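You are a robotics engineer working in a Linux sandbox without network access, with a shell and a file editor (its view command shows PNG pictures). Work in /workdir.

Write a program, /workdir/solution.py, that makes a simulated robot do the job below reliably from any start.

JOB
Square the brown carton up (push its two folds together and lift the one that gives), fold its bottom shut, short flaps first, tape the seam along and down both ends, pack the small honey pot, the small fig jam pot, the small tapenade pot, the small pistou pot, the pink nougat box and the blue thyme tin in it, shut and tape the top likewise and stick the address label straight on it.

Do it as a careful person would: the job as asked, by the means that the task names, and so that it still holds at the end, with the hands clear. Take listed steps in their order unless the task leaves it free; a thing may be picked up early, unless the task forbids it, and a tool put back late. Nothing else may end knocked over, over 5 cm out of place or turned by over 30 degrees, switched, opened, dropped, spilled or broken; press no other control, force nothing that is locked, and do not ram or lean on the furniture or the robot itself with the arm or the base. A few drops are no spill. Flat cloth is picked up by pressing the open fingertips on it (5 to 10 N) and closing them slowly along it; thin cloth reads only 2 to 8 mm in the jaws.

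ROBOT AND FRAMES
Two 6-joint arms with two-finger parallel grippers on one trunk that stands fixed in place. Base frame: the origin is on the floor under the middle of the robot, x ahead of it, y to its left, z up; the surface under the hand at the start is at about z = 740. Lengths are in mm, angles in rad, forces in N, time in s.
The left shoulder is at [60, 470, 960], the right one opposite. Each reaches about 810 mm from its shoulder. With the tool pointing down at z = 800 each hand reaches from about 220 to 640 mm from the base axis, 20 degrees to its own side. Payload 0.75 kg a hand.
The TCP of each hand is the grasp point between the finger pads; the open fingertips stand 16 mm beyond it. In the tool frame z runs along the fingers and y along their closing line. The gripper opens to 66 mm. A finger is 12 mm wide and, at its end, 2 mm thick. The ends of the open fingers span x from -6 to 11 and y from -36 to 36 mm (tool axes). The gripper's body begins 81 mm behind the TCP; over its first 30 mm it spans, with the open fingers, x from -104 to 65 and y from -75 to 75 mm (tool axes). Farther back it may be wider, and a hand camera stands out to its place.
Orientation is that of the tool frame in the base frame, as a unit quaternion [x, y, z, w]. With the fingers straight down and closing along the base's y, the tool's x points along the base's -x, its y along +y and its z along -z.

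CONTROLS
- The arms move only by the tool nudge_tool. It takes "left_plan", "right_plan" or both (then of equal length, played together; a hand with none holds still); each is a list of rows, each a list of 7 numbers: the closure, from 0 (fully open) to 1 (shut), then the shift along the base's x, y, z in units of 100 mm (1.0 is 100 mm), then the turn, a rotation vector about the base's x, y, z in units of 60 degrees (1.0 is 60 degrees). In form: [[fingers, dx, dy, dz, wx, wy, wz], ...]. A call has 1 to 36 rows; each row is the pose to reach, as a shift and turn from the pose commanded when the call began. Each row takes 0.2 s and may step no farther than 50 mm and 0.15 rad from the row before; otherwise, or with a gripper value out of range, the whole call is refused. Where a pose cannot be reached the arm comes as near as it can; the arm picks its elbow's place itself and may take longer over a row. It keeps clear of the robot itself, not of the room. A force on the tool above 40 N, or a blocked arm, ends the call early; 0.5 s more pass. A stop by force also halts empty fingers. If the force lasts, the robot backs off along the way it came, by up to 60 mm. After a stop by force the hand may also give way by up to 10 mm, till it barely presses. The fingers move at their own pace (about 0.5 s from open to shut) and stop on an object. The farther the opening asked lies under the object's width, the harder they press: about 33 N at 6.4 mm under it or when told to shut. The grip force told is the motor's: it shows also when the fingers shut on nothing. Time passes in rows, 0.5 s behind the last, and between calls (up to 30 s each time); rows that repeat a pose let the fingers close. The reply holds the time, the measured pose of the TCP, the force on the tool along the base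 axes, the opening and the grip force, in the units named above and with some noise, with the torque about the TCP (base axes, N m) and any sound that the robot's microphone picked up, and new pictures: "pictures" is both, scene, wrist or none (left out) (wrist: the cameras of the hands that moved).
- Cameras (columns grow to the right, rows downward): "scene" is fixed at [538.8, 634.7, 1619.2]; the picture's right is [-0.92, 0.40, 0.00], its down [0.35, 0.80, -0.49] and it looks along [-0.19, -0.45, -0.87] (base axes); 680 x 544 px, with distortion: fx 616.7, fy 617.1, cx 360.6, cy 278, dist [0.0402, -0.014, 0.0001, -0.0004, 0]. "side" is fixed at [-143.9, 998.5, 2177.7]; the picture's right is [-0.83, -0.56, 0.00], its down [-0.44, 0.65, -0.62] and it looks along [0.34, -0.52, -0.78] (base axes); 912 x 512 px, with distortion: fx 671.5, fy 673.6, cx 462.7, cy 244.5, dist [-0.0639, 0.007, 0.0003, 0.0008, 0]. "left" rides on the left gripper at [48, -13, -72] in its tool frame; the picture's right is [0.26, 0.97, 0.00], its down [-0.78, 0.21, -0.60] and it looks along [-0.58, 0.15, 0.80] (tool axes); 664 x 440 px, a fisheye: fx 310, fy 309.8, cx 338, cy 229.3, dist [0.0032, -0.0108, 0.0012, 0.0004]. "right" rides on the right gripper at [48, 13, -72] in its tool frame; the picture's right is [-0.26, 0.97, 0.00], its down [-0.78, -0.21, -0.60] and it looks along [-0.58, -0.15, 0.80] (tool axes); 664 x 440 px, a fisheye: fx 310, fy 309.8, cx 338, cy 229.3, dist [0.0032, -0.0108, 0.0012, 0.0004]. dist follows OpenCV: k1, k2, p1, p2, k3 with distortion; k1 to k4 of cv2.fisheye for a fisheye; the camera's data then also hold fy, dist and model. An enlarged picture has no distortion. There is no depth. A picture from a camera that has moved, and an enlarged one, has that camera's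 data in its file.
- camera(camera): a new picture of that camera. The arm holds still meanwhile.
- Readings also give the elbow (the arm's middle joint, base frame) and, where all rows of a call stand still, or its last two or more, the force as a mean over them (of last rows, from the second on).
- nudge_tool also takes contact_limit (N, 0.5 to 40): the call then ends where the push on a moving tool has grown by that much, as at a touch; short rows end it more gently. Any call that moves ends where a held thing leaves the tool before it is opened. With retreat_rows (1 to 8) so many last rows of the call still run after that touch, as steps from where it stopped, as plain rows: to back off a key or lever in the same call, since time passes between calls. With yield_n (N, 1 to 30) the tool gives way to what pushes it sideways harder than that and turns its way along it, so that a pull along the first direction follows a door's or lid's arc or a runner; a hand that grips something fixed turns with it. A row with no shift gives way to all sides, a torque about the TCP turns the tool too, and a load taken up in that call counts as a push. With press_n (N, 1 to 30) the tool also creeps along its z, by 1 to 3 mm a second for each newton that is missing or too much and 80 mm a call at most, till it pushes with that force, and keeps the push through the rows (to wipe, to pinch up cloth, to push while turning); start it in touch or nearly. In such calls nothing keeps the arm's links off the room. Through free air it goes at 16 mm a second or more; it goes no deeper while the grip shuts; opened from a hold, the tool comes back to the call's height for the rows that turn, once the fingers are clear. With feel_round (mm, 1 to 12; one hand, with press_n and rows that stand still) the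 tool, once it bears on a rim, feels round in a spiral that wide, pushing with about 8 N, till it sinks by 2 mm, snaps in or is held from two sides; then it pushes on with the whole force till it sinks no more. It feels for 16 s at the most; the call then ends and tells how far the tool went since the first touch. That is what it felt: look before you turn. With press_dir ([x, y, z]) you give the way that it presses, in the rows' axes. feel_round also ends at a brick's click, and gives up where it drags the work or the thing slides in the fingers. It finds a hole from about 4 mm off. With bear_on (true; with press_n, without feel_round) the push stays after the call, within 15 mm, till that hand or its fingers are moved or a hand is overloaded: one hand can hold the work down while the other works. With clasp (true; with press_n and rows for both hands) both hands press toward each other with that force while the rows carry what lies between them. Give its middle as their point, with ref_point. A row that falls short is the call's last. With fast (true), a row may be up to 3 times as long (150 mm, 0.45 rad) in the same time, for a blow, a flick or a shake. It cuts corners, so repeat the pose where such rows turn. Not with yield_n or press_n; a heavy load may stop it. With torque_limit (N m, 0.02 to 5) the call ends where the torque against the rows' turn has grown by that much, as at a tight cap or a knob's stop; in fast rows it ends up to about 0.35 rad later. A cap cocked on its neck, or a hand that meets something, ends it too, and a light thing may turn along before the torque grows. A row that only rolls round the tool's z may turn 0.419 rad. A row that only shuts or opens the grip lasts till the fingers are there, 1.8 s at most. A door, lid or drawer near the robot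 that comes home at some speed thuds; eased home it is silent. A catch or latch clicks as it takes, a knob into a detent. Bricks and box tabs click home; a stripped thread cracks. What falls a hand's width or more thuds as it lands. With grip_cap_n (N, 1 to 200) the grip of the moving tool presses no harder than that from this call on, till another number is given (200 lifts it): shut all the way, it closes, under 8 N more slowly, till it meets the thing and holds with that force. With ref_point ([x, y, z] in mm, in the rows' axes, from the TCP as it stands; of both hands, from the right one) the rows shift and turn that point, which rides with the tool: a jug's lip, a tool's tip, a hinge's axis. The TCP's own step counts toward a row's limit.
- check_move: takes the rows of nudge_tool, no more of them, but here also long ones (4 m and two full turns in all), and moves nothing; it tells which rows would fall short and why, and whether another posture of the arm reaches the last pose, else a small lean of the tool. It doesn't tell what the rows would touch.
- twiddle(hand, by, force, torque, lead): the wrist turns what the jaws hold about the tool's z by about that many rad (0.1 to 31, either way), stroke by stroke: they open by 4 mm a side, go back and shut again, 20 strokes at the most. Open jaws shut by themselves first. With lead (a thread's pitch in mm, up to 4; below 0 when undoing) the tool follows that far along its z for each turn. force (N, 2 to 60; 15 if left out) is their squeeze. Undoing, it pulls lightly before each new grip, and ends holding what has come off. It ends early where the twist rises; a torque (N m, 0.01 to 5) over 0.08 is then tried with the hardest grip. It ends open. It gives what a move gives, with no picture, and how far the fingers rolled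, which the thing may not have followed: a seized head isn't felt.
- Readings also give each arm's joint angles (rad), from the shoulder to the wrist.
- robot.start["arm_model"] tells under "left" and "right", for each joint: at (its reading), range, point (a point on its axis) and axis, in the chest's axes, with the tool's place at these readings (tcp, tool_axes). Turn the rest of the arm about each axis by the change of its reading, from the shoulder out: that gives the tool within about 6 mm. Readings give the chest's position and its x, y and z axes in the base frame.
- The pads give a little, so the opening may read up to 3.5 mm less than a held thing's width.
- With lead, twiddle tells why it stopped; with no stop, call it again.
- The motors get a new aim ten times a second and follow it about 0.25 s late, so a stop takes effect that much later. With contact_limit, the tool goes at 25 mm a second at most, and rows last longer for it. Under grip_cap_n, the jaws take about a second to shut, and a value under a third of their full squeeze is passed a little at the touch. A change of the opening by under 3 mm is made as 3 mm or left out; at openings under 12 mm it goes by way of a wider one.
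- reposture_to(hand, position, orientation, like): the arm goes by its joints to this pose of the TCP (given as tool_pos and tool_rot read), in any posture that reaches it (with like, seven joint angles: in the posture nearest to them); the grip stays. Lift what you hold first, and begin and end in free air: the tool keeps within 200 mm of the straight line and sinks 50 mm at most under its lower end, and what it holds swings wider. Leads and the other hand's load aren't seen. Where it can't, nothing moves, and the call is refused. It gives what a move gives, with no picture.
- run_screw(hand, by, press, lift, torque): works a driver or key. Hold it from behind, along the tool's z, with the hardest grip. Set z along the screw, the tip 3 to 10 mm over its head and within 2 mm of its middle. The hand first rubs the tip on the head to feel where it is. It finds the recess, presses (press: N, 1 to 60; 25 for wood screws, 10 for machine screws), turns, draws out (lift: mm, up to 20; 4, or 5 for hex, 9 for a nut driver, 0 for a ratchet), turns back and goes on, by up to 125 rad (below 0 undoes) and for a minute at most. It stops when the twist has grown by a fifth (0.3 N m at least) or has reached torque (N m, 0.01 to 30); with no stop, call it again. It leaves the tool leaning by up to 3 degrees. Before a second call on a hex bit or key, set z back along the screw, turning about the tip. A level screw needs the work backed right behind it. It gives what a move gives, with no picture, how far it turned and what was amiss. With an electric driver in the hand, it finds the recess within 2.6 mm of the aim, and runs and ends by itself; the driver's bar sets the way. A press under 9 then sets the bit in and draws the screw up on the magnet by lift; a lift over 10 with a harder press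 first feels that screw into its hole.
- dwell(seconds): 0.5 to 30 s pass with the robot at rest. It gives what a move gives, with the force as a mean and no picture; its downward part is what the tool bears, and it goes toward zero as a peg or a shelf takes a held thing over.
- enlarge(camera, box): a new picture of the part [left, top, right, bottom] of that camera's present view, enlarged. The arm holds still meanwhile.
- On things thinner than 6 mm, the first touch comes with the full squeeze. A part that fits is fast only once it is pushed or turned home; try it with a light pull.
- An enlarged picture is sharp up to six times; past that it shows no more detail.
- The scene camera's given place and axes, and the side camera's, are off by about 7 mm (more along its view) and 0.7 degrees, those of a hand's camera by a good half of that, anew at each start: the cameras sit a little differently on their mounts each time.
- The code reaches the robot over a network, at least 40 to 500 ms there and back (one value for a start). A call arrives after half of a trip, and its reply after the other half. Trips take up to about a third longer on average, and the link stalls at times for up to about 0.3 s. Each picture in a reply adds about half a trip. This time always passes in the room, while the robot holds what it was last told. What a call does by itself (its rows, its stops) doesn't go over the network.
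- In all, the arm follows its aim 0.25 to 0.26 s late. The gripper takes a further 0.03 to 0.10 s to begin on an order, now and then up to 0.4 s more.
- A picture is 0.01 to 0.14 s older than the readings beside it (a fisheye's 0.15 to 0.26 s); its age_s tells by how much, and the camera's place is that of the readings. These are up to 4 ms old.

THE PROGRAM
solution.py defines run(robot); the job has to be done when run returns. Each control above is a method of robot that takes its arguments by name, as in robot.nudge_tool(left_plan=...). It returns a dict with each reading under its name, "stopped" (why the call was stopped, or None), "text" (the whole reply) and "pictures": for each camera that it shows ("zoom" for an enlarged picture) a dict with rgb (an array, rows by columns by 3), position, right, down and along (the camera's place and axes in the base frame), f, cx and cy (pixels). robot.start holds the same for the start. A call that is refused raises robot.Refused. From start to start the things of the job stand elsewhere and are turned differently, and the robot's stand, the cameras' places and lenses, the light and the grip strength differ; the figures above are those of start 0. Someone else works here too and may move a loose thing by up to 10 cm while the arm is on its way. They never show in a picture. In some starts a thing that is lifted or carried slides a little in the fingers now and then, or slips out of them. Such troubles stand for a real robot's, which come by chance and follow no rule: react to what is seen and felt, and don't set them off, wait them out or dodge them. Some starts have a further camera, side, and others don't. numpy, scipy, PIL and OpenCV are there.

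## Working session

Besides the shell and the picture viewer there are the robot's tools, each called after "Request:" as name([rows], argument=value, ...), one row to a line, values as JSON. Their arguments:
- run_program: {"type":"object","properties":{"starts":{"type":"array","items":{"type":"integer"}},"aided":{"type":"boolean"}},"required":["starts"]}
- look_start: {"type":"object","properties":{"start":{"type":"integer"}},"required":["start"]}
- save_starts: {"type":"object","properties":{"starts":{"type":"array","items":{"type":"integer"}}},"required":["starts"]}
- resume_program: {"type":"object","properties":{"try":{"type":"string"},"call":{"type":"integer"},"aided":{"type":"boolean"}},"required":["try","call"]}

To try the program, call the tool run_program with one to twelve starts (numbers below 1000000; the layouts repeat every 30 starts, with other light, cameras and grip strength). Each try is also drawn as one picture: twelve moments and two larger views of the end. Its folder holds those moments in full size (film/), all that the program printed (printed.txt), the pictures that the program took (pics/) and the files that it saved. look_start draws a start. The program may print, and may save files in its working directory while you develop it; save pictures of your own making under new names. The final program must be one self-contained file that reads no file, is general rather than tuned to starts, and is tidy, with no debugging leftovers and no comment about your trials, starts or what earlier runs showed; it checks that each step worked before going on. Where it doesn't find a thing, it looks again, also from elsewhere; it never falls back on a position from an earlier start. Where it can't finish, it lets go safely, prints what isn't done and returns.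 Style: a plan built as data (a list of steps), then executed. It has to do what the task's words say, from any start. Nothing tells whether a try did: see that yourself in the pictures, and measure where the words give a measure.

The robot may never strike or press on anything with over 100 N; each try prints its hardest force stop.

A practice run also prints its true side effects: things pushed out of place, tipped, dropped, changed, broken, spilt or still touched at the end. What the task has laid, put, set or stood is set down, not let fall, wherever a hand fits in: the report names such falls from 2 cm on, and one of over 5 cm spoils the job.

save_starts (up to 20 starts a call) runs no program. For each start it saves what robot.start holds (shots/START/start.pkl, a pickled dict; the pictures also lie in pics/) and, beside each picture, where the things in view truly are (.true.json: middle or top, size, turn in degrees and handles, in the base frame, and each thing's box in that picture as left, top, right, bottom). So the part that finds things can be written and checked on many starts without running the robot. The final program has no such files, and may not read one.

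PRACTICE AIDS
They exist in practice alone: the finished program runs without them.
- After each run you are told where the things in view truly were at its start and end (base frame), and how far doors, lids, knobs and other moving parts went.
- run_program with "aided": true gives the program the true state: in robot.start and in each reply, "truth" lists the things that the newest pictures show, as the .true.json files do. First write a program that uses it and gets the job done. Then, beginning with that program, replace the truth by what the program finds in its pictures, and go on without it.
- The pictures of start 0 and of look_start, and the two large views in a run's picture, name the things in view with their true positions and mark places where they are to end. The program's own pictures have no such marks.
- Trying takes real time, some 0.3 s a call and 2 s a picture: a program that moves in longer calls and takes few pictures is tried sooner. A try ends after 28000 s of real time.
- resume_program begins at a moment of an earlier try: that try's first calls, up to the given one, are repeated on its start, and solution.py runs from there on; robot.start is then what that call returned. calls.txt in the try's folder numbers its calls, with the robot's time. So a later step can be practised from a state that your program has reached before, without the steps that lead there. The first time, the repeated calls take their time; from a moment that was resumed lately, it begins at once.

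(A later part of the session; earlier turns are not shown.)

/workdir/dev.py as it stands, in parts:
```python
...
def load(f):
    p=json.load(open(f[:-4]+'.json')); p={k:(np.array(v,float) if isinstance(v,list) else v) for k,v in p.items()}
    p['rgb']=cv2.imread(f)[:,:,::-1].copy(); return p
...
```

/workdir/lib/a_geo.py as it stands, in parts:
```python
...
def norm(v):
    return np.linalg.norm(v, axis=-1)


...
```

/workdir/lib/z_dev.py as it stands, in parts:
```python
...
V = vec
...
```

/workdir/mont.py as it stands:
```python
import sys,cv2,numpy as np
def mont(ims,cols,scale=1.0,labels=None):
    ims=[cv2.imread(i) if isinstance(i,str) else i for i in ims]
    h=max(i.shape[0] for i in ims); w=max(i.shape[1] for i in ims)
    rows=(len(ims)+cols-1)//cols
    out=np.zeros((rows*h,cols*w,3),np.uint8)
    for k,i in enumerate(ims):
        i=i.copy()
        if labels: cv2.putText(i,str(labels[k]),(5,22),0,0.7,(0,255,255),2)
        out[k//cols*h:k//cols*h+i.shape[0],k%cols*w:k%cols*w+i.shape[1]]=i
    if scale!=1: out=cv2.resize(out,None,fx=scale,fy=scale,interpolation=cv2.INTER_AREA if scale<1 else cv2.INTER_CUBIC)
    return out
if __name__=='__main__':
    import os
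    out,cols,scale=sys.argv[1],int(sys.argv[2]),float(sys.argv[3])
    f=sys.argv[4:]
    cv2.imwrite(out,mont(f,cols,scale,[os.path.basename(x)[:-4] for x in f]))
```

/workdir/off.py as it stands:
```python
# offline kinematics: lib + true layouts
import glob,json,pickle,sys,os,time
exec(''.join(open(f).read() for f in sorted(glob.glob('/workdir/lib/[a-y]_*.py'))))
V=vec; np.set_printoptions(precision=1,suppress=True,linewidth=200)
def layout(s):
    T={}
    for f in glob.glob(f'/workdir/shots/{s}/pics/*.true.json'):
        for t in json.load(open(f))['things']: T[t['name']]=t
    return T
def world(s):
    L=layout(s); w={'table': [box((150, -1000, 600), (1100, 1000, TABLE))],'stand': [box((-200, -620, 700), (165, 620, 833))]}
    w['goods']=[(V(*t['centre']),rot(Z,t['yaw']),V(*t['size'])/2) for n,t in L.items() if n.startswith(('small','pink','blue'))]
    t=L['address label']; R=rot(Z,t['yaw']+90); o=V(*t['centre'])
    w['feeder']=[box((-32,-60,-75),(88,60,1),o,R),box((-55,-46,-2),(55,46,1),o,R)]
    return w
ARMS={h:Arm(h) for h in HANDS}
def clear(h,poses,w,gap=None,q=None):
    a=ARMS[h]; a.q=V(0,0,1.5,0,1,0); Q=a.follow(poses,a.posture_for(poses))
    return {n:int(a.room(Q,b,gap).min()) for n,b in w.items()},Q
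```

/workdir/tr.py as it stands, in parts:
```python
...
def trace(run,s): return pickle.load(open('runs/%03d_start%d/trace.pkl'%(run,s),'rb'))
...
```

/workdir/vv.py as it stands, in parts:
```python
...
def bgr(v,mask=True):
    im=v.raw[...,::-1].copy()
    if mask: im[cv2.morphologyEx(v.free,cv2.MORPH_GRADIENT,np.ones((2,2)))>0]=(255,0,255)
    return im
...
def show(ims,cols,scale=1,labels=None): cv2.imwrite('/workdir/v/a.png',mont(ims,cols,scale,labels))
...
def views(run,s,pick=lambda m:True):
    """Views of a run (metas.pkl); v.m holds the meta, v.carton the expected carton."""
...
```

```bash
cd /workdir && sed -n 215,430p lib/g_job.py; cat lib/h_plan.py
```

```text
        def pinch(h, angle, back=0, grip=1):
            crease, axes = carton.flap(h, angle)
            R = carton.axes @ rot(X, angle * SIDE[h]) @ aim(sin(tilt) * X - cos(tilt) * Z, eye * Z)
            return tip_at(crease + 70 * axes[:, 1] - 78 * carton.axes[:, 0] - back * R[:, 2], R, grip)

        def fold(h):
            first = carton.flaps[h]
            self.travel(h, pinch(h, first, 65, .5), *[pinch(h, a) for a in (first, 40, most)])
            self.go(**{h: pinch(h, first, 0, .5)}, step=18)
            self.go(**{h: pinch(h, first)}, hold=2)
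            self.go(**{h: [pinch(h, a) for a in np.linspace(first, most, 6)[1:]]}, step=10)

        def on_flap(angle, off=3):
            return self.holder(15, WIDE + 2 - 60 * sin(angle) + off * cos(angle), 60 * cos(angle) + off * sin(angle))

        self.travel('right', presser(120), presser(0))
        self.go(right=[presser(90), presser(65)])
        self.go(right=presser(-10), step=10)
        self.expect(carton.but(far=96, near=96))
        fold('left')
        rest = .58 * (most - 9)
        self.go(left=[pinch('left', most - 15), pinch('left', rest)], step=10)
        self.go(left=pinch('left', rest, 0, .6), hold=2)
        self.go(left=pinch('left', rest, 65, .6))
        self.expect(self.carton.but(left=rest))
        self.travel('left', on_flap(rest, 50), on_flap(90))
        self.go(left=[on_flap(rest, 8)] + [on_flap(a) for a in np.linspace(rest, 90, 5)] + [self.holder(15, 37, 3, 6)], step=10)
        self.expect(self.carton.but(left=90))
        self.go(right=[presser(5), presser(65), presser(90), presser(120)])
        fold('right')
        height = 72 * cos(most) / sin(most) + 2
        self.go(left=[self.holder(15, 37, 3), self.holder(15, 35, height + 20), self.holder(15, -25, height + 16), self.holder(15, -25, height)], step=10)
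        self.go(right=pinch('right', most, 0, .85), hold=2)
        self.go(right=[pinch('right', most, 38, .85), (pinch('right', most, 38)[0] + vec(-8, -25, 50), None)])
        self.go(left=[self.holder(15, -15, 3), self.holder(-10, -15, 3, 2), self.holder(-10, -15, 3, 10)], step=5, hold=1)
        self.expect(carton.but(far=90, near=90, left=90, right=90))
        self.see_carton('right')

    # ------------------------------------------------------------ the tape

    def gun_pose(self, roll, pitch, yaw, up=0, aside=0):
        """The right hand with the gun at its place on the table, rolled onto its belly and raised by its handle."""
        origin, axes = frame(self.gun)
        G = axes @ rot(Z, yaw) @ rot(Y, pitch) @ rot(X, roll)
        origin = origin + axes @ vec(-min(10, roll), aside, up - (GUN_RIM @ G.T)[:, 2].min())
        return origin + G @ GUN_HOLD, G @ GUN_GRIP

    def take_gun(self):
        arm = self.arms['right']
        self.see_gun()
        p, R = self.gun_pose(0, 0, 0)
        self.travel('right', (p + 90 * Z, R, .3), (p, R))
        self.go(right=(p + 30 * Z, R))
        self.settle('right')
        self.go(right=(p, R), step=12)
        self.go(right=(p, R, 1), hold=3, limits={'grip_cap_n': 200})
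        if not 18 < arm.gap < 28:
            self.go(right=[(p, R, .3), (p + 90 * Z, R)])
            raise Trouble('the hand missed the tape gun')
        del self.things['gun']
        arm.cargo = (np.vstack([box_skin(b) for b in GUN_BOXES]) - GUN_HOLD) @ GUN_GRIP
        self.go(right=[self.gun_pose(*r) for r in GUN_ROLL[1:]], step=10, turn=4)
        arm.load = .4, GUN_GRIP.T @ vec(85, 15, -3)
        self.go(right=self.gun_pose(75, 35, -14, 100), step=10)

    def put_gun(self):
        arm = self.arms['right']
        self.go(right=[self.gun_pose(85, 40, -5, 200, 200), self.gun_pose(75, 35, -14, 100), self.gun_pose(*GUN_ROLL[-1], 25)], step=15)
        self.go(right=self.gun_pose(*GUN_ROLL[-1]), step=6)
        arm.load = None
        self.go(right=[self.gun_pose(*r) for r in GUN_ROLL[-2::-1]], step=10, turn=4)
        self.go(right=(None, None, .3), hold=2)
        arm.cargo = np.zeros((0, 3))
        self.shift('right', 90 * Z)
        self.things['gun'] = gun_boxes(self.gun)

    def tape(self, pitch):
        """Roll a strip up the far end, along the seam and down the near end, and cut it there, while the left hand holds
        the flaps down. On the near end the gun stands at this pitch."""
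        arm, carton, top, end = self.arms['right'], self.carton, RIM + 2 + 12, LONG + CARD + 12
        found, snug = {'slid': 0, 'wall': 0}, arm.gap

        def roller(x, z, pitch, along=0, down=0):
            G = carton.axes @ rot(Y, pitch) @ rot(X, 90)
            reach, force = G @ (found['slid'] * X - GUN_HOLD), carton.axes @ vec(along, 0, -down)
            torque = np.cross(reach, force) / 1000
            twist = 4 * (torque + np.cross(G @ vec(85, 15, 0), 3.9 * Z) / 1000) @ G[:, 2]
            return carton.at(x + found['wall'], -7, top + z) - reach, G @ rot(Z, twist) @ GUN_GRIP, None, np.r_[force, torque]

        def roller_now(sense):
            """Where the roller is on the carton. A gun that is turned in the grip pries the fingers apart."""
            twist = sense * np.interp(arm.gap - snug, (0, .5, 6), (0, 4, 21))
            p, R = arm.pose()
            return (p + R @ GUN_GRIP.T @ rot(Z, twist) @ (found['slid'] * X - GUN_HOLD) - carton.at(0, 0, top)) @ carton.axes

        def leg(sense, heights, pitch):
            """Press the roller on an end wall where that turns out to be, and roll it along."""
            x = sense * end
            self.go(right=[roller(x, heights[0], pitch), roller(x, heights[0], pitch, -6 * sense)], step=5, turn=3)
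            found['wall'] = np.clip(roller_now(sense)[0] - x, -10, 10)
            self.go(right=[roller(x, z, pitch, -6 * sense) for z in heights], step=5)

        x, y, _ = (self.arms['left'].tip() - carton.middle) @ carton.axes
        self.go(left=self.holder(x, y, 3, 18, 2))
        self.go(right=[roller(end + 28, 28, 70), roller(end + 10, -57, 100)], step=20, turn=4)
        leg(1, (-57, -18), 100)
        self.go(right=[roller(end - 8, -18, 100), roller(end - 8, 14, 100), roller(end - 26, 14, 100)], step=6, turn=3)
        self.go(right=[roller(end - 26, 0, 100), roller(end - 28, 0, 100, 0, 8)], step=5, turn=3)
        found.update(slid=np.clip(roller_now(0)[2], -8, 15), wall=0)
        self.go(right=[roller(end - 28, 0, 100, 0, 8), roller(60, 0, 100, -1, 8)], step=6)
        self.go(left=[self.holder(x, y, 10), self.holder(x, 10, 14), self.holder(0, 58, 14), self.holder(0, 58, 3, 14)], step=8)
        self.go(right=roller(-93, 0, 100, -1, 8), step=8)
        self.go(right=[roller(-93, 1, 100), roller(-93, 2, 70), roller(-93, 2, pitch)], left=self.holder(0, 58, 3, 20, -2), step=10, turn=5)
        self.go(right=[roller(-112, 2, pitch), roller(-end - 6, -9, pitch), roller(-end - 6, -20, pitch)], step=5)
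        leg(-1, (-20, -60), pitch)
        self.go(right=[roller(-end, -60, 48, 4), roller(-end - 2, -60, 56, 4), roller(-end - 5, -60, 64, 4)], step=8, turn=4)
        self.go(right=[roller(-end - 30, -55, 64), roller(-end - 50, 28, 64)], step=8, turn=4)
        self.go(left=[self.holder(0, 58, 3), self.holder(-10, 100, 55)])
        self.see_tape()

    # ------------------------------------------------------------ the goods

    def pack(self, name, spot, grips):
        """Set one of the goods on a spot of the carton's floor. Grips are the ways the hand can stand there: yaw, pitch, lean."""
        arm, carton, size = self.arms['left'], self.carton, GOODS[name]
        place = self.see_good(name)
        hold, round_one = vec(0 if size is POT else 14, 0, size[2] - 18), size is POT
        start, end = vec(*place[:2], BOARD), carton.at(*spot, -SHORT_RIM + CARD / 2)

        def closure(spare):
            return max(0, 1 - (size[1] + spare) / 66)

        def hand(p, axes, grip, up=0, closed=None):
            return tip_at(p + axes @ hold + up * Z, axes @ grip, closed)

        def way(turn, grip):
            axes, back = rot(Z, turn), wrap(heading(carton.axes[:, 0]) - turn)
            clear = np.clip((start[1] - carton.middle[1] - 195) / (start[1] - end[1]), 0, .5)
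            return [hand(start, axes, grip, 60, closure(17)), hand(start, axes, grip), hand(start, axes, grip, 60)] + [
                hand(start + t * (end - start), rot(Z, back * t) @ axes, grip, 205) for t in np.linspace(clear, 1, 4)]

        options = [(turn, rot(Z, yaw) @ aim(-Z, X) @ rot(Y, pitch) @ rot(X, lean), k) for k, (yaw, pitch, lean) in enumerate(grips)
                   for turn in (range(0, 360, 20) if round_one else (place[2], place[2] + 180))]
        turn, grip, _ = max(options, key=lambda o: self.ease('left', way(*o[:2]), [name, 'board']) - abs(wrap(o[0])) / 20000 - .03 * o[2])
        above, down, *carry = way(turn, grip)
        self.travel('left', above, down, *carry, hand(end, carton.axes, grip))
        self.go(left=hand(start, rot(Z, turn), grip, 30), step=15)
        self.settle('left')
        self.go(left=down, step=8)
        self.go(left=(None, None, 1), hold=5, limits={'grip_cap_n': 12})
        if abs(arm.gap - size[1] + 2) > 6:
            self.go(left=[(None, None, closure(17)), above])
            raise Trouble(f'the hand missed the {name}')
        del self.things[name]
        arm.cargo, arm.load = (box_skin(good_box(name, (*start[:2], turn)), 15) - down[0]) @ down[1], (.1, 16 * Z)
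        inside = (arm.skin(arm.follow([*carry, hand(end, carton.axes, grip)], arm.q)[-1:], size[1] + 8)[0] - carton.middle) @ carton.axes
        inside = inside[inside[:, 2] < RIM + FLAP]
        middle = end - carton.axes @ ((inside.min(0) + inside.max(0)) / 2 * [1, 1, 0])
        self.go(left=[*carry, hand(middle, carton.axes, grip, 205)])
        self.settle('left')
        self.go(left=[hand(p, carton.axes, grip, up) for p, up in ((middle, 56), (end, 50), (end, 10))], step=12)
        self.go(left=hand(end, carton.axes, grip, -5), step=4)
        arm.cargo, arm.load = np.zeros((0, 3)), None
        self.go(left=hand(end, carton.axes, grip, -3, closure(9)), hold=3)
        self.go(left=[hand(p, carton.axes, grip, up) for p, up in ((end, 40), (middle, 56), (middle, 205))], step=15, limits={'grip_cap_n': 200})
        self.check_packed(name)

    # ------------------------------------------------------------ the label

    def stick_label(self):
        """Take the label by its free end, lay it along the seam on one flap and wipe it down."""
        origin, axes = frame(self.see_label(), LABEL_TOP)

        def pinch(x, z, tilt, grip=None):
            return tip_at(origin + axes @ vec(x - LABEL_HALF[0] + 13, 0, z), axes @ aim(cos(tilt) * X - sin(tilt) * Z, Y), grip)

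        def lay(x, z, tilt, grip=None):
            return tip_at(self.carton.at(x, 38, RIM + 2 + z), self.carton.axes @ aim(cos(tilt) * X - sin(tilt) * Z, Y), grip)

        def wiper(x, y, z, force=0):
            return self.holder(x, 38 + y, 3 + z, force, grip=.6)

        self.travel('left', wiper(27, 120, 70), wiper(27, 0, 0))
        self.travel('right', pinch(-45, 12, 15, .6), pinch(0, 0, 15), lay(-38, 70, 5), lay(-42, 6, 22))
        self.go(right=pinch(-25, 3, 15))
        self.settle('right')
        self.go(right=pinch(0, 0, 15), step=8)
        self.go(right=(None, None, 1), hold=3)
        self.go(right=[pinch(-4, 8, 10), pinch(-15, 30, 5)], step=5)
        self.go(right=pinch(-40, 90, 5), step=10)
        self.check_label_held()
        self.go(right=lay(-38, 70, 5))
        self.go(right=lay(-38, 42, 5), step=10)
        self.settle('right')
        self.go(right=[lay(-38, 25, 5), lay(-41, 14, 14), lay(-42, 6, 22)], step=4, turn=3)
        self.go(left=[wiper(27, 0, 30), wiper(27, 0, 0), wiper(27, 0, 0, 8)], step=10)
        self.go(left=wiper(12, 0, 0, 8), step=5)
        self.go(right=(None, None, .85), hold=2)
        self.go(right=[lay(-70, 6, 22), lay(-100, 25, 22)], step=5)
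        self.go(right=lay(-110, 80, 22))
        self.go(left=[wiper(-34, 0, 0, 8), wiper(34, 0, 0, 8)], step=8)
        self.go(left=[wiper(34, 0, 0), wiper(34, 0, 20), wiper(20, 130, 90)])
        self.check_label()


SQUARED_Y = -14
GUN_ROLL = [(0, 0, 0), (8, 3, 0), (16, 6, 0), (30, 10, -3), (45, 15, -6), (60, 22, -10), (70, 30, -14)]

# ---------------------------------------------------------------- the plan

def both(*row):
    return {'left': row, 'right': row}


PLAN = [
    ('find the flat carton', 'calibrate', {}),
    ('find the goods, the tape gun and the label', 'survey', {}),
    ('slide the flat carton clear', 'slide_flat', {}),
    ('square the carton up', 'square', {}),
    ('stand it on its top', 'tip', dict(place=vec(410, 30), axes=rot(Z, 90), contact=(0, -40, 0))),
    ('fold the short bottom flaps', 'fold_short', dict(most=128, tilts=both(45, 45, 38, 16), lean=both(0, 0, 0, 0), aside=both(0, 0, 0, 0))),
    ('turn the seam away from the robot', 'swing', dict(place=vec(402, -48))),
    ('fold the long bottom flaps', 'fold_long', dict(tilt=75, most=82, eye=1)),
    ('take the tape gun', 'take_gun', {}),
    ('tape the bottom', 'tape', dict(pitch=38)),
    ('put the tape gun back', 'put_gun', {}),
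    ('turn to the top', 'other_end', {}),
    ('lay the carton on its end wall', 'tip', dict(place=vec(390, 0), axes=rot(Y, 90), contact=(-40, 0, -15))),
    ('stand it on its bottom', 'tip', dict(place=vec(392, 28), axes=EYE3, contact=(-45, 0, 30))),
    ('push it toward the goods', 'shove', dict(hand='right', place=vec(398, 75))),
    ('pack the honey pot', 'pack', dict(name='honey pot', spot=(65, -31), grips=[(342, 21, -8)])),
    ('pack the fig jam pot', 'pack', dict(name='fig jam pot', spot=(65, 31), grips=[(30, 24, 4)])),
    ('pack the tapenade pot', 'pack', dict(name='tapenade pot', spot=(7, -33), grips=[(150, -18, 12)])),
    ('pack the pistou pot', 'pack', dict(name='pistou pot', spot=(7, 33), grips=[(210, -18, -12)])),
    ('pack the nougat box', 'pack', dict(name='nougat box', spot=(-62, -27), grips=[(180, 9, 12), (0, -30, -10)])),
    ('pack the thyme tin', 'pack', dict(name='thyme tin', spot=(-62, 27), grips=[(180, 9, -12), (0, -30, 10)])),
    ('fold the short top flaps', 'fold_short', dict(most=112, tilts={'left': (0, 6, 8, 8), 'right': (35, 37, 36, 32)},
                                                    lean={'left': (25, 18, 7, 7), 'right': (20, 15, 7, 7)},
                                                    aside={'left': (20, 10, -7, -7), 'right': (-20, -10, -7, -7)})),
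    ('push the carton toward the tape gun', 'shove', dict(hand='left', place=vec(398, -28))),
    ('fold the long top flaps', 'fold_long', dict(tilt=60, most=61, eye=-1)),
    ('take the tape gun', 'take_gun', {}),
    ('tape the top', 'tape', dict(pitch=42)),
    ('put the tape gun back', 'put_gun', {}),
    ('stick the label on', 'stick_label', {}),
    ('take the hands away', 'park', {}),
]
```

```bash
cd /workdir && cat lib/z_dev.py vv.py; cat dry3.py
```

```text
import pickle, time, traceback
np.set_printoptions(precision=1, suppress=True, linewidth=200)
V = vec
LOOKS = dict(carton=(125, 50, 400))
def I(a): return str(np.round(np.array(a, float)).astype(int).tolist()).replace(' ', '')
class Dev(Job):
    def __init__(s, robot):
        s.n = 0; s.log = {}; s.metas = {}; s.top = False; s.gauge = np.zeros(3); s.step = 0; s.known = {}; s.tag = ''; s.trace = []
        Job.__init__(s, robot); s.note({})
        if STATE:
            arms = STATE.pop('arms'); s.__dict__.update(STATE)
            for h in HANDS: s.arms[h].__dict__.update(arms[h])
            s.note({})
    def note(s, r):
        Job.note(s, r); T = s.last.get('truth') or []
        s.now = {t['name']: t for t in (T['things'] if isinstance(T, dict) else T)}; s.known.update(s.now)
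    def call(s, name, **k):
        r = Job.call(s, name, **k); s.n += 1
        extra = [l for l in r['text'].split('\n') if l and not l.startswith(('stops so far', 'stopped in', 'clock', 'left_', 'right_', 'chest', 'left joints', 'right joints'))]
        s.trace.append(dict(n=s.n, step=s.step, name=name, t=s.last['clock'], extra=extra, truth=s.now, lag={h: s.lag(h) for h in HANDS}, pose={h: a.pose() for h, a in s.arms.items()}, gap={h: a.gap for h, a in s.arms.items()}, force={h: s.last[h + '_ft_force'] for h in HANDS}))
        if r['stopped']: print(f'   #{s.n} STOPPED', r['stopped'][:110])
        return r
    def save(s):
        s.log[s.n] = pickle.dumps({**{k: v for k, v in s.__dict__.items() if k not in ('robot', 'last', 'log', 'metas', 'trace', 'arms', 'carton', 'now')}, 'carton': s.carton and s.carton.__dict__, 'arms': {h: a.__dict__ for h, a in s.arms.items()}})
        if not DRY: pickle.dump(s.log, open('states.pkl', 'wb')); pickle.dump(s.metas, open('metas.pkl', 'wb')); pickle.dump(s.trace, open('trace.pkl', 'wb'))
    def view(s, hand):
        s.call('dwell', seconds=.5); pic = s.call('camera', camera=hand)['pictures'][hand]
        s.metas[s.n] = dict(h=hand, tag=s.tag, step=s.step, pic={k: v for k, v in pic.items() if k != 'rgb'}, truth=s.now, gauge=s.gauge, top=s.top, flat=s.flat, gun=s.gun, label=s.label, goods=dict(s.goods),
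                            carton=s.carton and dict(s.carton.__dict__), **{k: {h: getattr(a, k) for h, a in s.arms.items()} for k in ('q', 'gap', 'errors', 'cargo', 'grip')})
        return None if DRY else View(s.arms[hand], s.arms[OTHER[hand]], pic)
    def watch(s, rows):
        if not DRY: return
        Qs = {h: s.arms[h].follow(rows[h], s.arms[h].q) for h in rows}
        for h, Q in Qs.items():
            a = s.arms[h]; gap = 66 * (1 - rows[h][-1][2]) if not len(a.cargo) else 30; w = {}
            if ((Q < LIMITS[:, 0] + .03) | (Q > LIMITS[:, 1] - .03)).any() or abs(Q[:, 4]).min() < .25 or Q[:, 2].min() < .72 or abs(np.diff(Q, axis=0, prepend=a.q[None])).max() > .5: NEAR.append((s.step, h[0], 'LIMIT', int(np.degrees(min(np.minimum(Q - LIMITS[:, 0], LIMITS[:, 1] - Q).min(), abs(Q[:, 4]).min() - .25, Q[:, 2].min() - .72))), s.n, I(np.degrees(Q[[0, -1]]))))
            for name, bs in s.things.items():
                if name not in SKIP and name != PLAN[s.step][2].get('name') and (name, PLAN[s.step][1]) != ('gun', 'take_gun'):
                    d = a.room(Q, bs, gap).min()
                    if d < 8: NEAR.append((s.step, h[0], name, round(d), s.n, ''))
            o = OTHER[h]; d = min(a.room(Q[k:k + 1], s.arms[o].boxes(Qs[o][k] if o in Qs else None), gap).min() for k in range(0, len(Q), 2))
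            if d < 12 and PLAN[s.step][1] != 'tape': NEAR.append((s.step, h[0], 'arm', round(d), s.n, ''))
    # ---- truth in the calibrated frame
    def point(s, p): return rot(Z, s.gauge[2]) @ V(*p) + V(*s.gauge[:2], 0)
    def place(s, name, turn=0, off=(0, 0, 0)):
        t = s.known[name]; a = t['yaw'] + turn + s.gauge[2]; return V(*(s.point(t['centre']) + rot(Z, a) @ off)[:2], a)
    def true_carton(s, k):
        ends = ('top', 'bottom') if s.top else ('bottom', 'top'); W = dict(left='front', right='back', far='right' if s.top else 'left', near='left' if s.top else 'right'); T = s.now
        def make(x): return k.but(k.middle[:2] + x[:2], rot(Z, x[2]) @ k.axes, x[3])
        def res(x):
            c = make(x); r = [x / 1000]
            for n, w in W.items():
                t = T.get('brown carton' + (f' {w} wall' if w != 'front' else ''))
                if t: r.append(c.wall(n)[0] - s.point(t['centre']))
                for e, end in zip((1, -1), ends):
                    t = T.get(f'brown carton {w} {end} flap')
                    if t: r.append(c.flap(n, 0, e)[0] - s.point(t['pivot']))
            return np.concatenate(r)
        o = least_squares(res, np.zeros(4)); c = make(o.x)
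        return c.but(**{n: T[f'brown carton {w} {ends[0]} flap']['now'] for n, w in W.items() if f'brown carton {w} {ends[0]} flap' in T}), o.x, abs(o.fun).max(), len(o.fun) // 3 - 1
    def calibrate(s):
        if DRY:
            s.things['unknown'] = []; s.flat = s.place('brown carton', 90); s.things['carton'] = flat_boxes(s.flat); return
        s.tag = 'cal'; Job.calibrate(s); t = s.place('brown carton', 90); s.gauge[2] = s.flat[2] - t[2]; s.gauge[:2] = s.flat[:2] - s.point(V(*t[:2], 0))[:2]; print('  gauge', s.flat - t)
    def survey(s):
        s.tag = 'survey'
        s.look('right', V(470, -350, 780), 180, 70, 330); s.look('left', V(430, 400, 770), 180, 70, 330)
        if DRY and 'red tape gun' not in s.known: s.known['red tape gun'] = dict(centre=V(*s.known['address label']['centre']) + (-52 - 40 * (SN % 3 - 1), -141, 0), yaw=0)
        s.label = s.place('address label', 90); s.gun = s.place('red tape gun', 0, (141.5, -50.5, 0))
        for n in GOODS: s.goods[n] = s.true_good(n); s.things[n] = [good_box(n, s.goods[n])]
        (x, y), (a, b), t = cv2.minAreaRect(np.array([p[:2] for p in s.goods.values()], np.float32))
        s.things.update(feeder=feeder_boxes(s.label), gun=gun_boxes(s.gun), board=[box((-a / 2 - 45, -b / 2 - 45, 0), (a / 2 + 45, b / 2 + 45, 8), *frame((x, y, t)))]); del s.things['unknown']
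    def true_good(s, n):
        name = [m for m in s.known if n in m][0]; t = s.known[name]; return s.place(name, 90 * (t['size'][0] < t['size'][1]))
    def see_flat(s):
        s.tag = 'flat'; o, A = frame(s.flat); s.look('right', o - 95 * A[:, 1], 150, 58, 300)
        if not DRY: p = s.place('brown carton', 90); print('  flat', I(p), 'off', p - s.flat); s.flat = p
        s.things['carton'] = flat_boxes(s.flat); return s.flat
    def see_carton(s, hand):
        s.tag = 'carton'; s.look(hand, s.carton.middle + 20 * Z, *LOOKS['carton'])
        if not DRY:
            c, x, r, n = s.true_carton(s.carton); print('  carton off', I(x), 'flaps', I(list(c.flaps.values())), f'res {r:.0f}/{n}' if r > 3 or n < 3 else ''); s.expect(c)
            if r > 15: raise Trouble('carton is not as expected')
        return s.carton
    def see_gun(s):
        s.tag = 'gun'; o, A = frame(s.gun, GUN_LEVEL); s.look('right', o + A @ V(-140, 40, 0), 150, 65, 270)
        if not DRY: p = s.place('red tape gun', 0, (141.5, -50.5, 0)); print('  gun off', I(p - s.gun), s.known['red tape gun']['tilt']); s.gun = p
        s.things['gun'] = gun_boxes(s.gun)
    def see_good(s, n):
        s.tag = 'good ' + n; s.look('left', V(*s.goods[n][:2], 780), 170, 70, 250)
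        if not DRY: s.goods[n] = s.true_good(n)
        return s.goods[n]
    def check_packed(s, n):
        s.tag = 'packed ' + n; s.view('left')
        if not DRY: t = s.known[[m for m in s.known if n in m][0]]; print('  in', I((s.point(t['centre']) - s.carton.middle) @ s.carton.axes), t['yaw'], t['tilt'])
    def see_tape(s):
        s.tag = 'tape'; s.look('left', s.carton.at(-50, 0, RIM), 150, 40, 300)
        if not DRY:
            print('  heard', s.heard, I(list(s.true_carton(s.carton)[0].flaps.values())))
            for n, t in s.now.items():
                if 'tape' in n and 'tapen' not in n and 'gun' not in n: print('  ', t)
    def see_label(s):
        s.tag = 'label'; s.look('right', V(*s.label[:2], LABEL_TOP), 160, 60, 220)
        if not DRY: s.label = s.place('address label', 90)
        return s.label
    def check_label_held(s): s.tag = 'label held'; s.view('right'); del s.things['feeder'][1:]
    def check_label(s):
        s.tag = 'label stuck'; s.look('left', s.carton.at(0, 0, RIM), 130, 60, 280)
        if not DRY: t = s.known['address label']; print('  label', I((s.point(t['centre']) - s.carton.at(0, 0, RIM)) @ s.carton.axes), t['yaw'] + s.gauge[2] - heading(s.carton.axes[:, 0]), t['tilt'], t.get('foot_top_z'))
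    def other_end(s): Job.other_end(s); s.top = True
    def park(s): Job.park(s, *HANDS)
NEAR = []; SKIP = ('carton', 'table')
def run(robot):
    g = Dev(robot)
    if isinstance(g.carton, dict): k = Carton((0, 0), EYE3); k.__dict__.update(g.carton); g.carton = k
    try:
        for g.step in range(g.step, min(LAST + 1, len(PLAN))):
            title, method, args = PLAN[g.step]; g.save(); print(f'[{g.step}] #{g.n} {g.last["clock"]:.0f}s', method); g.heard = ''
            getattr(g, method)(**args)
        g.step += 1; print(f'[end] #{g.n} {g.last["clock"]:.0f}s')
    except Trouble as e:
        print('DRY TROUBLE' if DRY else 'TROUBLE', g.step, g.n, e, [f.name for f in traceback.extract_tb(e.__traceback__)][1:]); g.n += .5
    finally: g.save()
from off import *
from mont import mont
def load_views(run,s):
    L=pickle.load(open('runs/%03d_start%d/views.pkl'%(run,s),'rb')); A={h:Arm(h) for h in HANDS}; out=[]
    for d in L:
        for h in HANDS:
            A[h].q=d['q'][h]; A[h].gap=d['gap'][h]; A[h].grip=1-min(d['gap'][h],66)/66
            if 'errors' in d: A[h].errors=d['errors'][h].copy(); A[h].cargo=d['cargo'][h]
        pic={**d['pic'],'rgb':cv2.imdecode(d['pic']['rgb'],1)}; v=View(A[d['h']],A[OTHER[d['h']]],pic); v.raw=pic['rgb']; v.tag=d['tag']; v.truth=d['truth']; v.d=d; out.append(v)
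    return out,A
def bgr(v,mask=True):
    im=v.raw[...,::-1].copy()
    if mask: im[cv2.morphologyEx(v.free,cv2.MORPH_GRADIENT,np.ones((2,2)))>0]=(255,0,255)
    return im
def dots(im,uv,col=(0,0,255),r=1):
    for p in uv:
        if np.isfinite(p).all() and abs(p).max()<5000: cv2.circle(im,tuple(np.round(p*16).astype(int)),int(16*r),col,-1,cv2.LINE_AA,4)
    return im
def show(ims,cols,scale=1,labels=None): cv2.imwrite('/workdir/v/a.png',mont(ims,cols,scale,labels))
if os.path.exists('/workdir/v/a.png'): os.remove('/workdir/v/a.png')
def I(a): return str(np.round(np.array(a, float)).astype(int).tolist()).replace(' ', '')
def views(run,s,pick=lambda m:True):
    """Views of a run (metas.pkl); v.m holds the meta, v.carton the expected carton."""
    d='/workdir/runs/%03d_start%d/'%(run,s); M=pickle.load(open(d+'metas.pkl','rb')); F=[f for f in sorted(glob.glob(d+'pics/*.png')) if not os.path.basename(f).startswith('000')]; out=[]
    for (n,m),f in zip(M.items(),F[-len(M):] if len(F)>len(M) and 'resumed' in next(iter(M.values())) else F):
        if not pick(m): continue
        A={h:Arm(h) for h in HANDS}
        for h in HANDS:
            for k in('q','gap','errors','cargo','grip'): setattr(A[h],k,m[k][h])
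        pic={**m['pic'],'rgb':cv2.imread(f)[...,::-1]}; v=View(A[m['h']],A[OTHER[m['h']]],pic); v.raw=pic['rgb']; v.m=m; v.tag=m['tag']; v.n=n; v.name=f'{run}/{s}/{m["step"]}'; v.carton=None
        if m['carton']: v.carton=Carton((0,0),EYE3); v.carton.__dict__.update(m['carton'])
        out.append(v)
    return out
def tpoint(v,p): g=v.m['gauge']; return rot(Z,g[2])@V(*p)+V(*g[:2],0)
def tplace(v,name,turn=0,off=(0,0,0)):
    t=[t for n,t in v.m['truth'].items() if n.endswith(name)]
    if not t: return None
    t=t[0]; a=t['yaw']+turn+v.m['gauge'][2]; return V(*(tpoint(v,t['centre'])+rot(Z,a)@off)[:2],a)
# dry run of solution.py on a kinematic mock: dry3.py starts... ; summary of near misses
import os,sys,pickle,io,contextlib,glob,json,time
from multiprocessing import Pool
src=open('/workdir/solution.py').read(); os.makedirs('/tmp/dry',exist_ok=True); os.chdir('/tmp/dry')
def one(SN):
    s0=pickle.load(open(f'/workdir/shots/{SN%30}/start.pkl','rb')); LAY={t['name']:t for f in glob.glob(f'/workdir/shots/{SN%30}/pics/*.true.json') for t in json.load(open(f))['things']}
    G={'SN':SN}; exec(compile(src,'/workdir/solution.py','exec'),G); G['DRY']=True; globals().update({k:v for k,v in G.items() if not k.startswith('__')})
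    class Mock:
        Refused=ValueError
        def __init__(m):
            m.start=dict(s0); S=STATE or {}; m.start['truth']=list((S.get('known') or LAY).values()); m.t=0; m.a={h:Arm(h) for h in HANDS}
            if S: m.c={h:S['arms'][h]['command'] for h in HANDS}; near={h:S['arms'][h]['q'] for h in HANDS}
            else: m.c={h:(V(*s0[h+'_tool_pos']),Rotation.from_quat(s0[h+'_tool_rot']).as_matrix()) for h in HANDS}; near={h:V(0,0,0,0,1,0) for h in HANDS}
            m.q={h:m.a[h].read_joints(*m.c[h],near[h]) for h in HANDS}; m.g={h:66 for h in HANDS}; m.start.update(m.r()); m.dev=None
        def r(m,**k):
            o={'stopped':None,'text':'','clock':m.t,'truth':m.start['truth'],'pictures':{**s0['pictures'],'zoom':s0['pictures']['scene']}}
            d=getattr(m,'dev',None)
            for h in HANDS:
                q=2*m.q[h]-(d.arms[h].lead(m.q[h],d.arms[h].push) if d else m.a[h].lead(m.q[h])); p,R=m.a[h].read_pose(q); gap=m.g[h]
                if d and gap<1:
                    _,me,ar=PLAN[d.step]
                    if me=='pack': gap=GOODS[ar['name']][1]-2
                    if h=='right' and me in('take_gun','tape','put_gun'): gap=22
                o.update({h+'_tool_pos':p,h+'_tool_rot':Rotation.from_matrix(R).as_quat(),h+'_joint angles':np.insert(q,2,0),h+'_ft_force':[0,0,0],h+'_ft_torque':[0,0,0],h+'_finger_gap':gap,h+'_grasp_force':0})
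            return o
        def nudge_tool(m,**k):
            m.dev=sys._getframe(1).f_locals['self']
            for h in HANDS:
                if h+'_plan' in k:
                    p,R=m.c[h]
                    for w in k[h+'_plan']:
                        c=(p+100*V(*w[1:4]),expm(np.radians(60)*V(*w[4:]))@R)
                        if norm(c[0]-m.c[h][0])>50 or norm(logm(c[1]@m.c[h][1].T))>.15: print('DRY REFUSED row too long',h,c[0])
                        m.c[h]=c; m.q[h]=m.a[h].read_joints(*m.c[h],m.q[h]); m.g[h]=66*(1-w[0])
            m.t+=.9+.2*len(k.get('left_plan') or k['right_plan']); return m.r()
        def reposture_to(m,hand,position,orientation,like):
            m.dev=sys._getframe(1).f_locals['self']
            m.c[hand]=(V(*position),Rotation.from_quat(orientation).as_matrix()); m.q[hand]=m.a[hand].read_joints(*m.c[hand],np.delete(like,2)); m.t+=2.5; return m.r()
        def __getattr__(m,n):
            if n=='dev': raise AttributeError
            return lambda **k:m.r()
    b=io.StringIO(); t=time.time()
    try:
        with contextlib.redirect_stdout(b): M=Mock(); run(M)
    except Exception:
        import traceback; b.write('DRY '+traceback.format_exc()[-700:].replace('\n','\nDRY '))
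    return SN,[l[4:200] for l in b.getvalue().split('\n') if l.startswith('DRY')],G['NEAR'],M.t,time.time()-t
if __name__=='__main__':
    S=[int(a) for a in sys.argv[1:]] or range(30); W={}
    with Pool(2) as p: R=p.map(one,S,1)
    pickle.dump(R,open('/tmp/dry/out.pkl','wb'))
    print('sim %.0f s, cpu %.0f s'%(R[0][3],R[0][4]))
    for s,lines,near,_,_ in R:
        for l in lines: print(s,l)
        for step,h,name,d,n,more in near: w=W.setdefault((step,h,name),{}); w[s]=min(w.get(s,(99,)),(d,n,more))
    for k in sorted(W):
        w=sorted(W[k].items(),key=lambda x:x[1]); print(*k,len(w),' '.join(f'{s}:{d[0]}' for s,d in w[:5]),'#%d'%w[0][1][1],w[0][1][2])
```

```bash
cd /workdir && nproc && ls runs | tail -22 | tr '\n' ' ' && cat > t20.py <<'E'
from vv import *
vs=[v for s in (16,6,13,12) for v in views(66,s,lambda m:m['tag']=='survey')]
show([bgr(v) for v in vs[0::2]]+[bgr(v) for v in vs[1::2]][:2],2,1.1)
T=pickle.load(open('runs/066_start16/trace.pkl','rb'))
for s in (16,6,12):
    T=pickle.load(open('runs/066_start%d/trace.pkl'%s,'rb')); last={}
    for t in T:
        for n,x in t['truth'].items():
            if n.startswith(('small','pink','blue')):
                if n in last and norm(V(*x['centre'])-last[n]['centre'])>25 and abs(x['centre'][2]-last[n]['centre'][2])<12 and x['centre'][2]<790: print(s,t['n'],n,last[n]['centre'],x['centre'],last[n]['yaw'],x['yaw'],x['tilt'])
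                last[n]=x
print([ (n,x['centre'],x['size']) for n,x in last.items()])
E
export OMP_NUM_THREADS=1; python3 t20.py
```

```text
2
062_start3 062_start6 062_start9 063_start10 063_start23 063_start28 063_start3 063_start5 063_start9 064_start10 064_start16 064_start18 064_start23 064_start5 065_start10 065_start16 065_start18 065_start24 066_start12 066_start13 066_start16 066_start6 16 321 pink nougat box [335.0, 312.0, 762.0] [376.0, 346.0, 762.0] -14.0 -9.0 0
6 338 blue thyme tin [411.0, 342.0, 765.0] [439.0, 400.0, 765.0] -55.0 -56.0 0
12 283 small tapenade pot [380.0, 386.0, 769.0] [327.0, 430.0, 769.0] 68.0 69.0 0
[('small honey pot', [468.0, 42.0, 768.0], [49.0, 49.0, 42.0]), ('small fig jam pot', [469.0, 109.0, 768.0], [49.0, 49.0, 42.0]), ('small tapenade pot', [320.0, 437.0, 769.0], [49.0, 49.0, 42.0]), ('small pistou pot', [413.0, 468.0, 769.0], [49.0, 49.0, 42.0]), ('pink nougat box', [456.0, 356.0, 762.0], [40.0, 70.0, 28.0]), ('blue thyme tin', [489.0, 437.0, 765.0], [45.0, 62.0, 34.0])]
```

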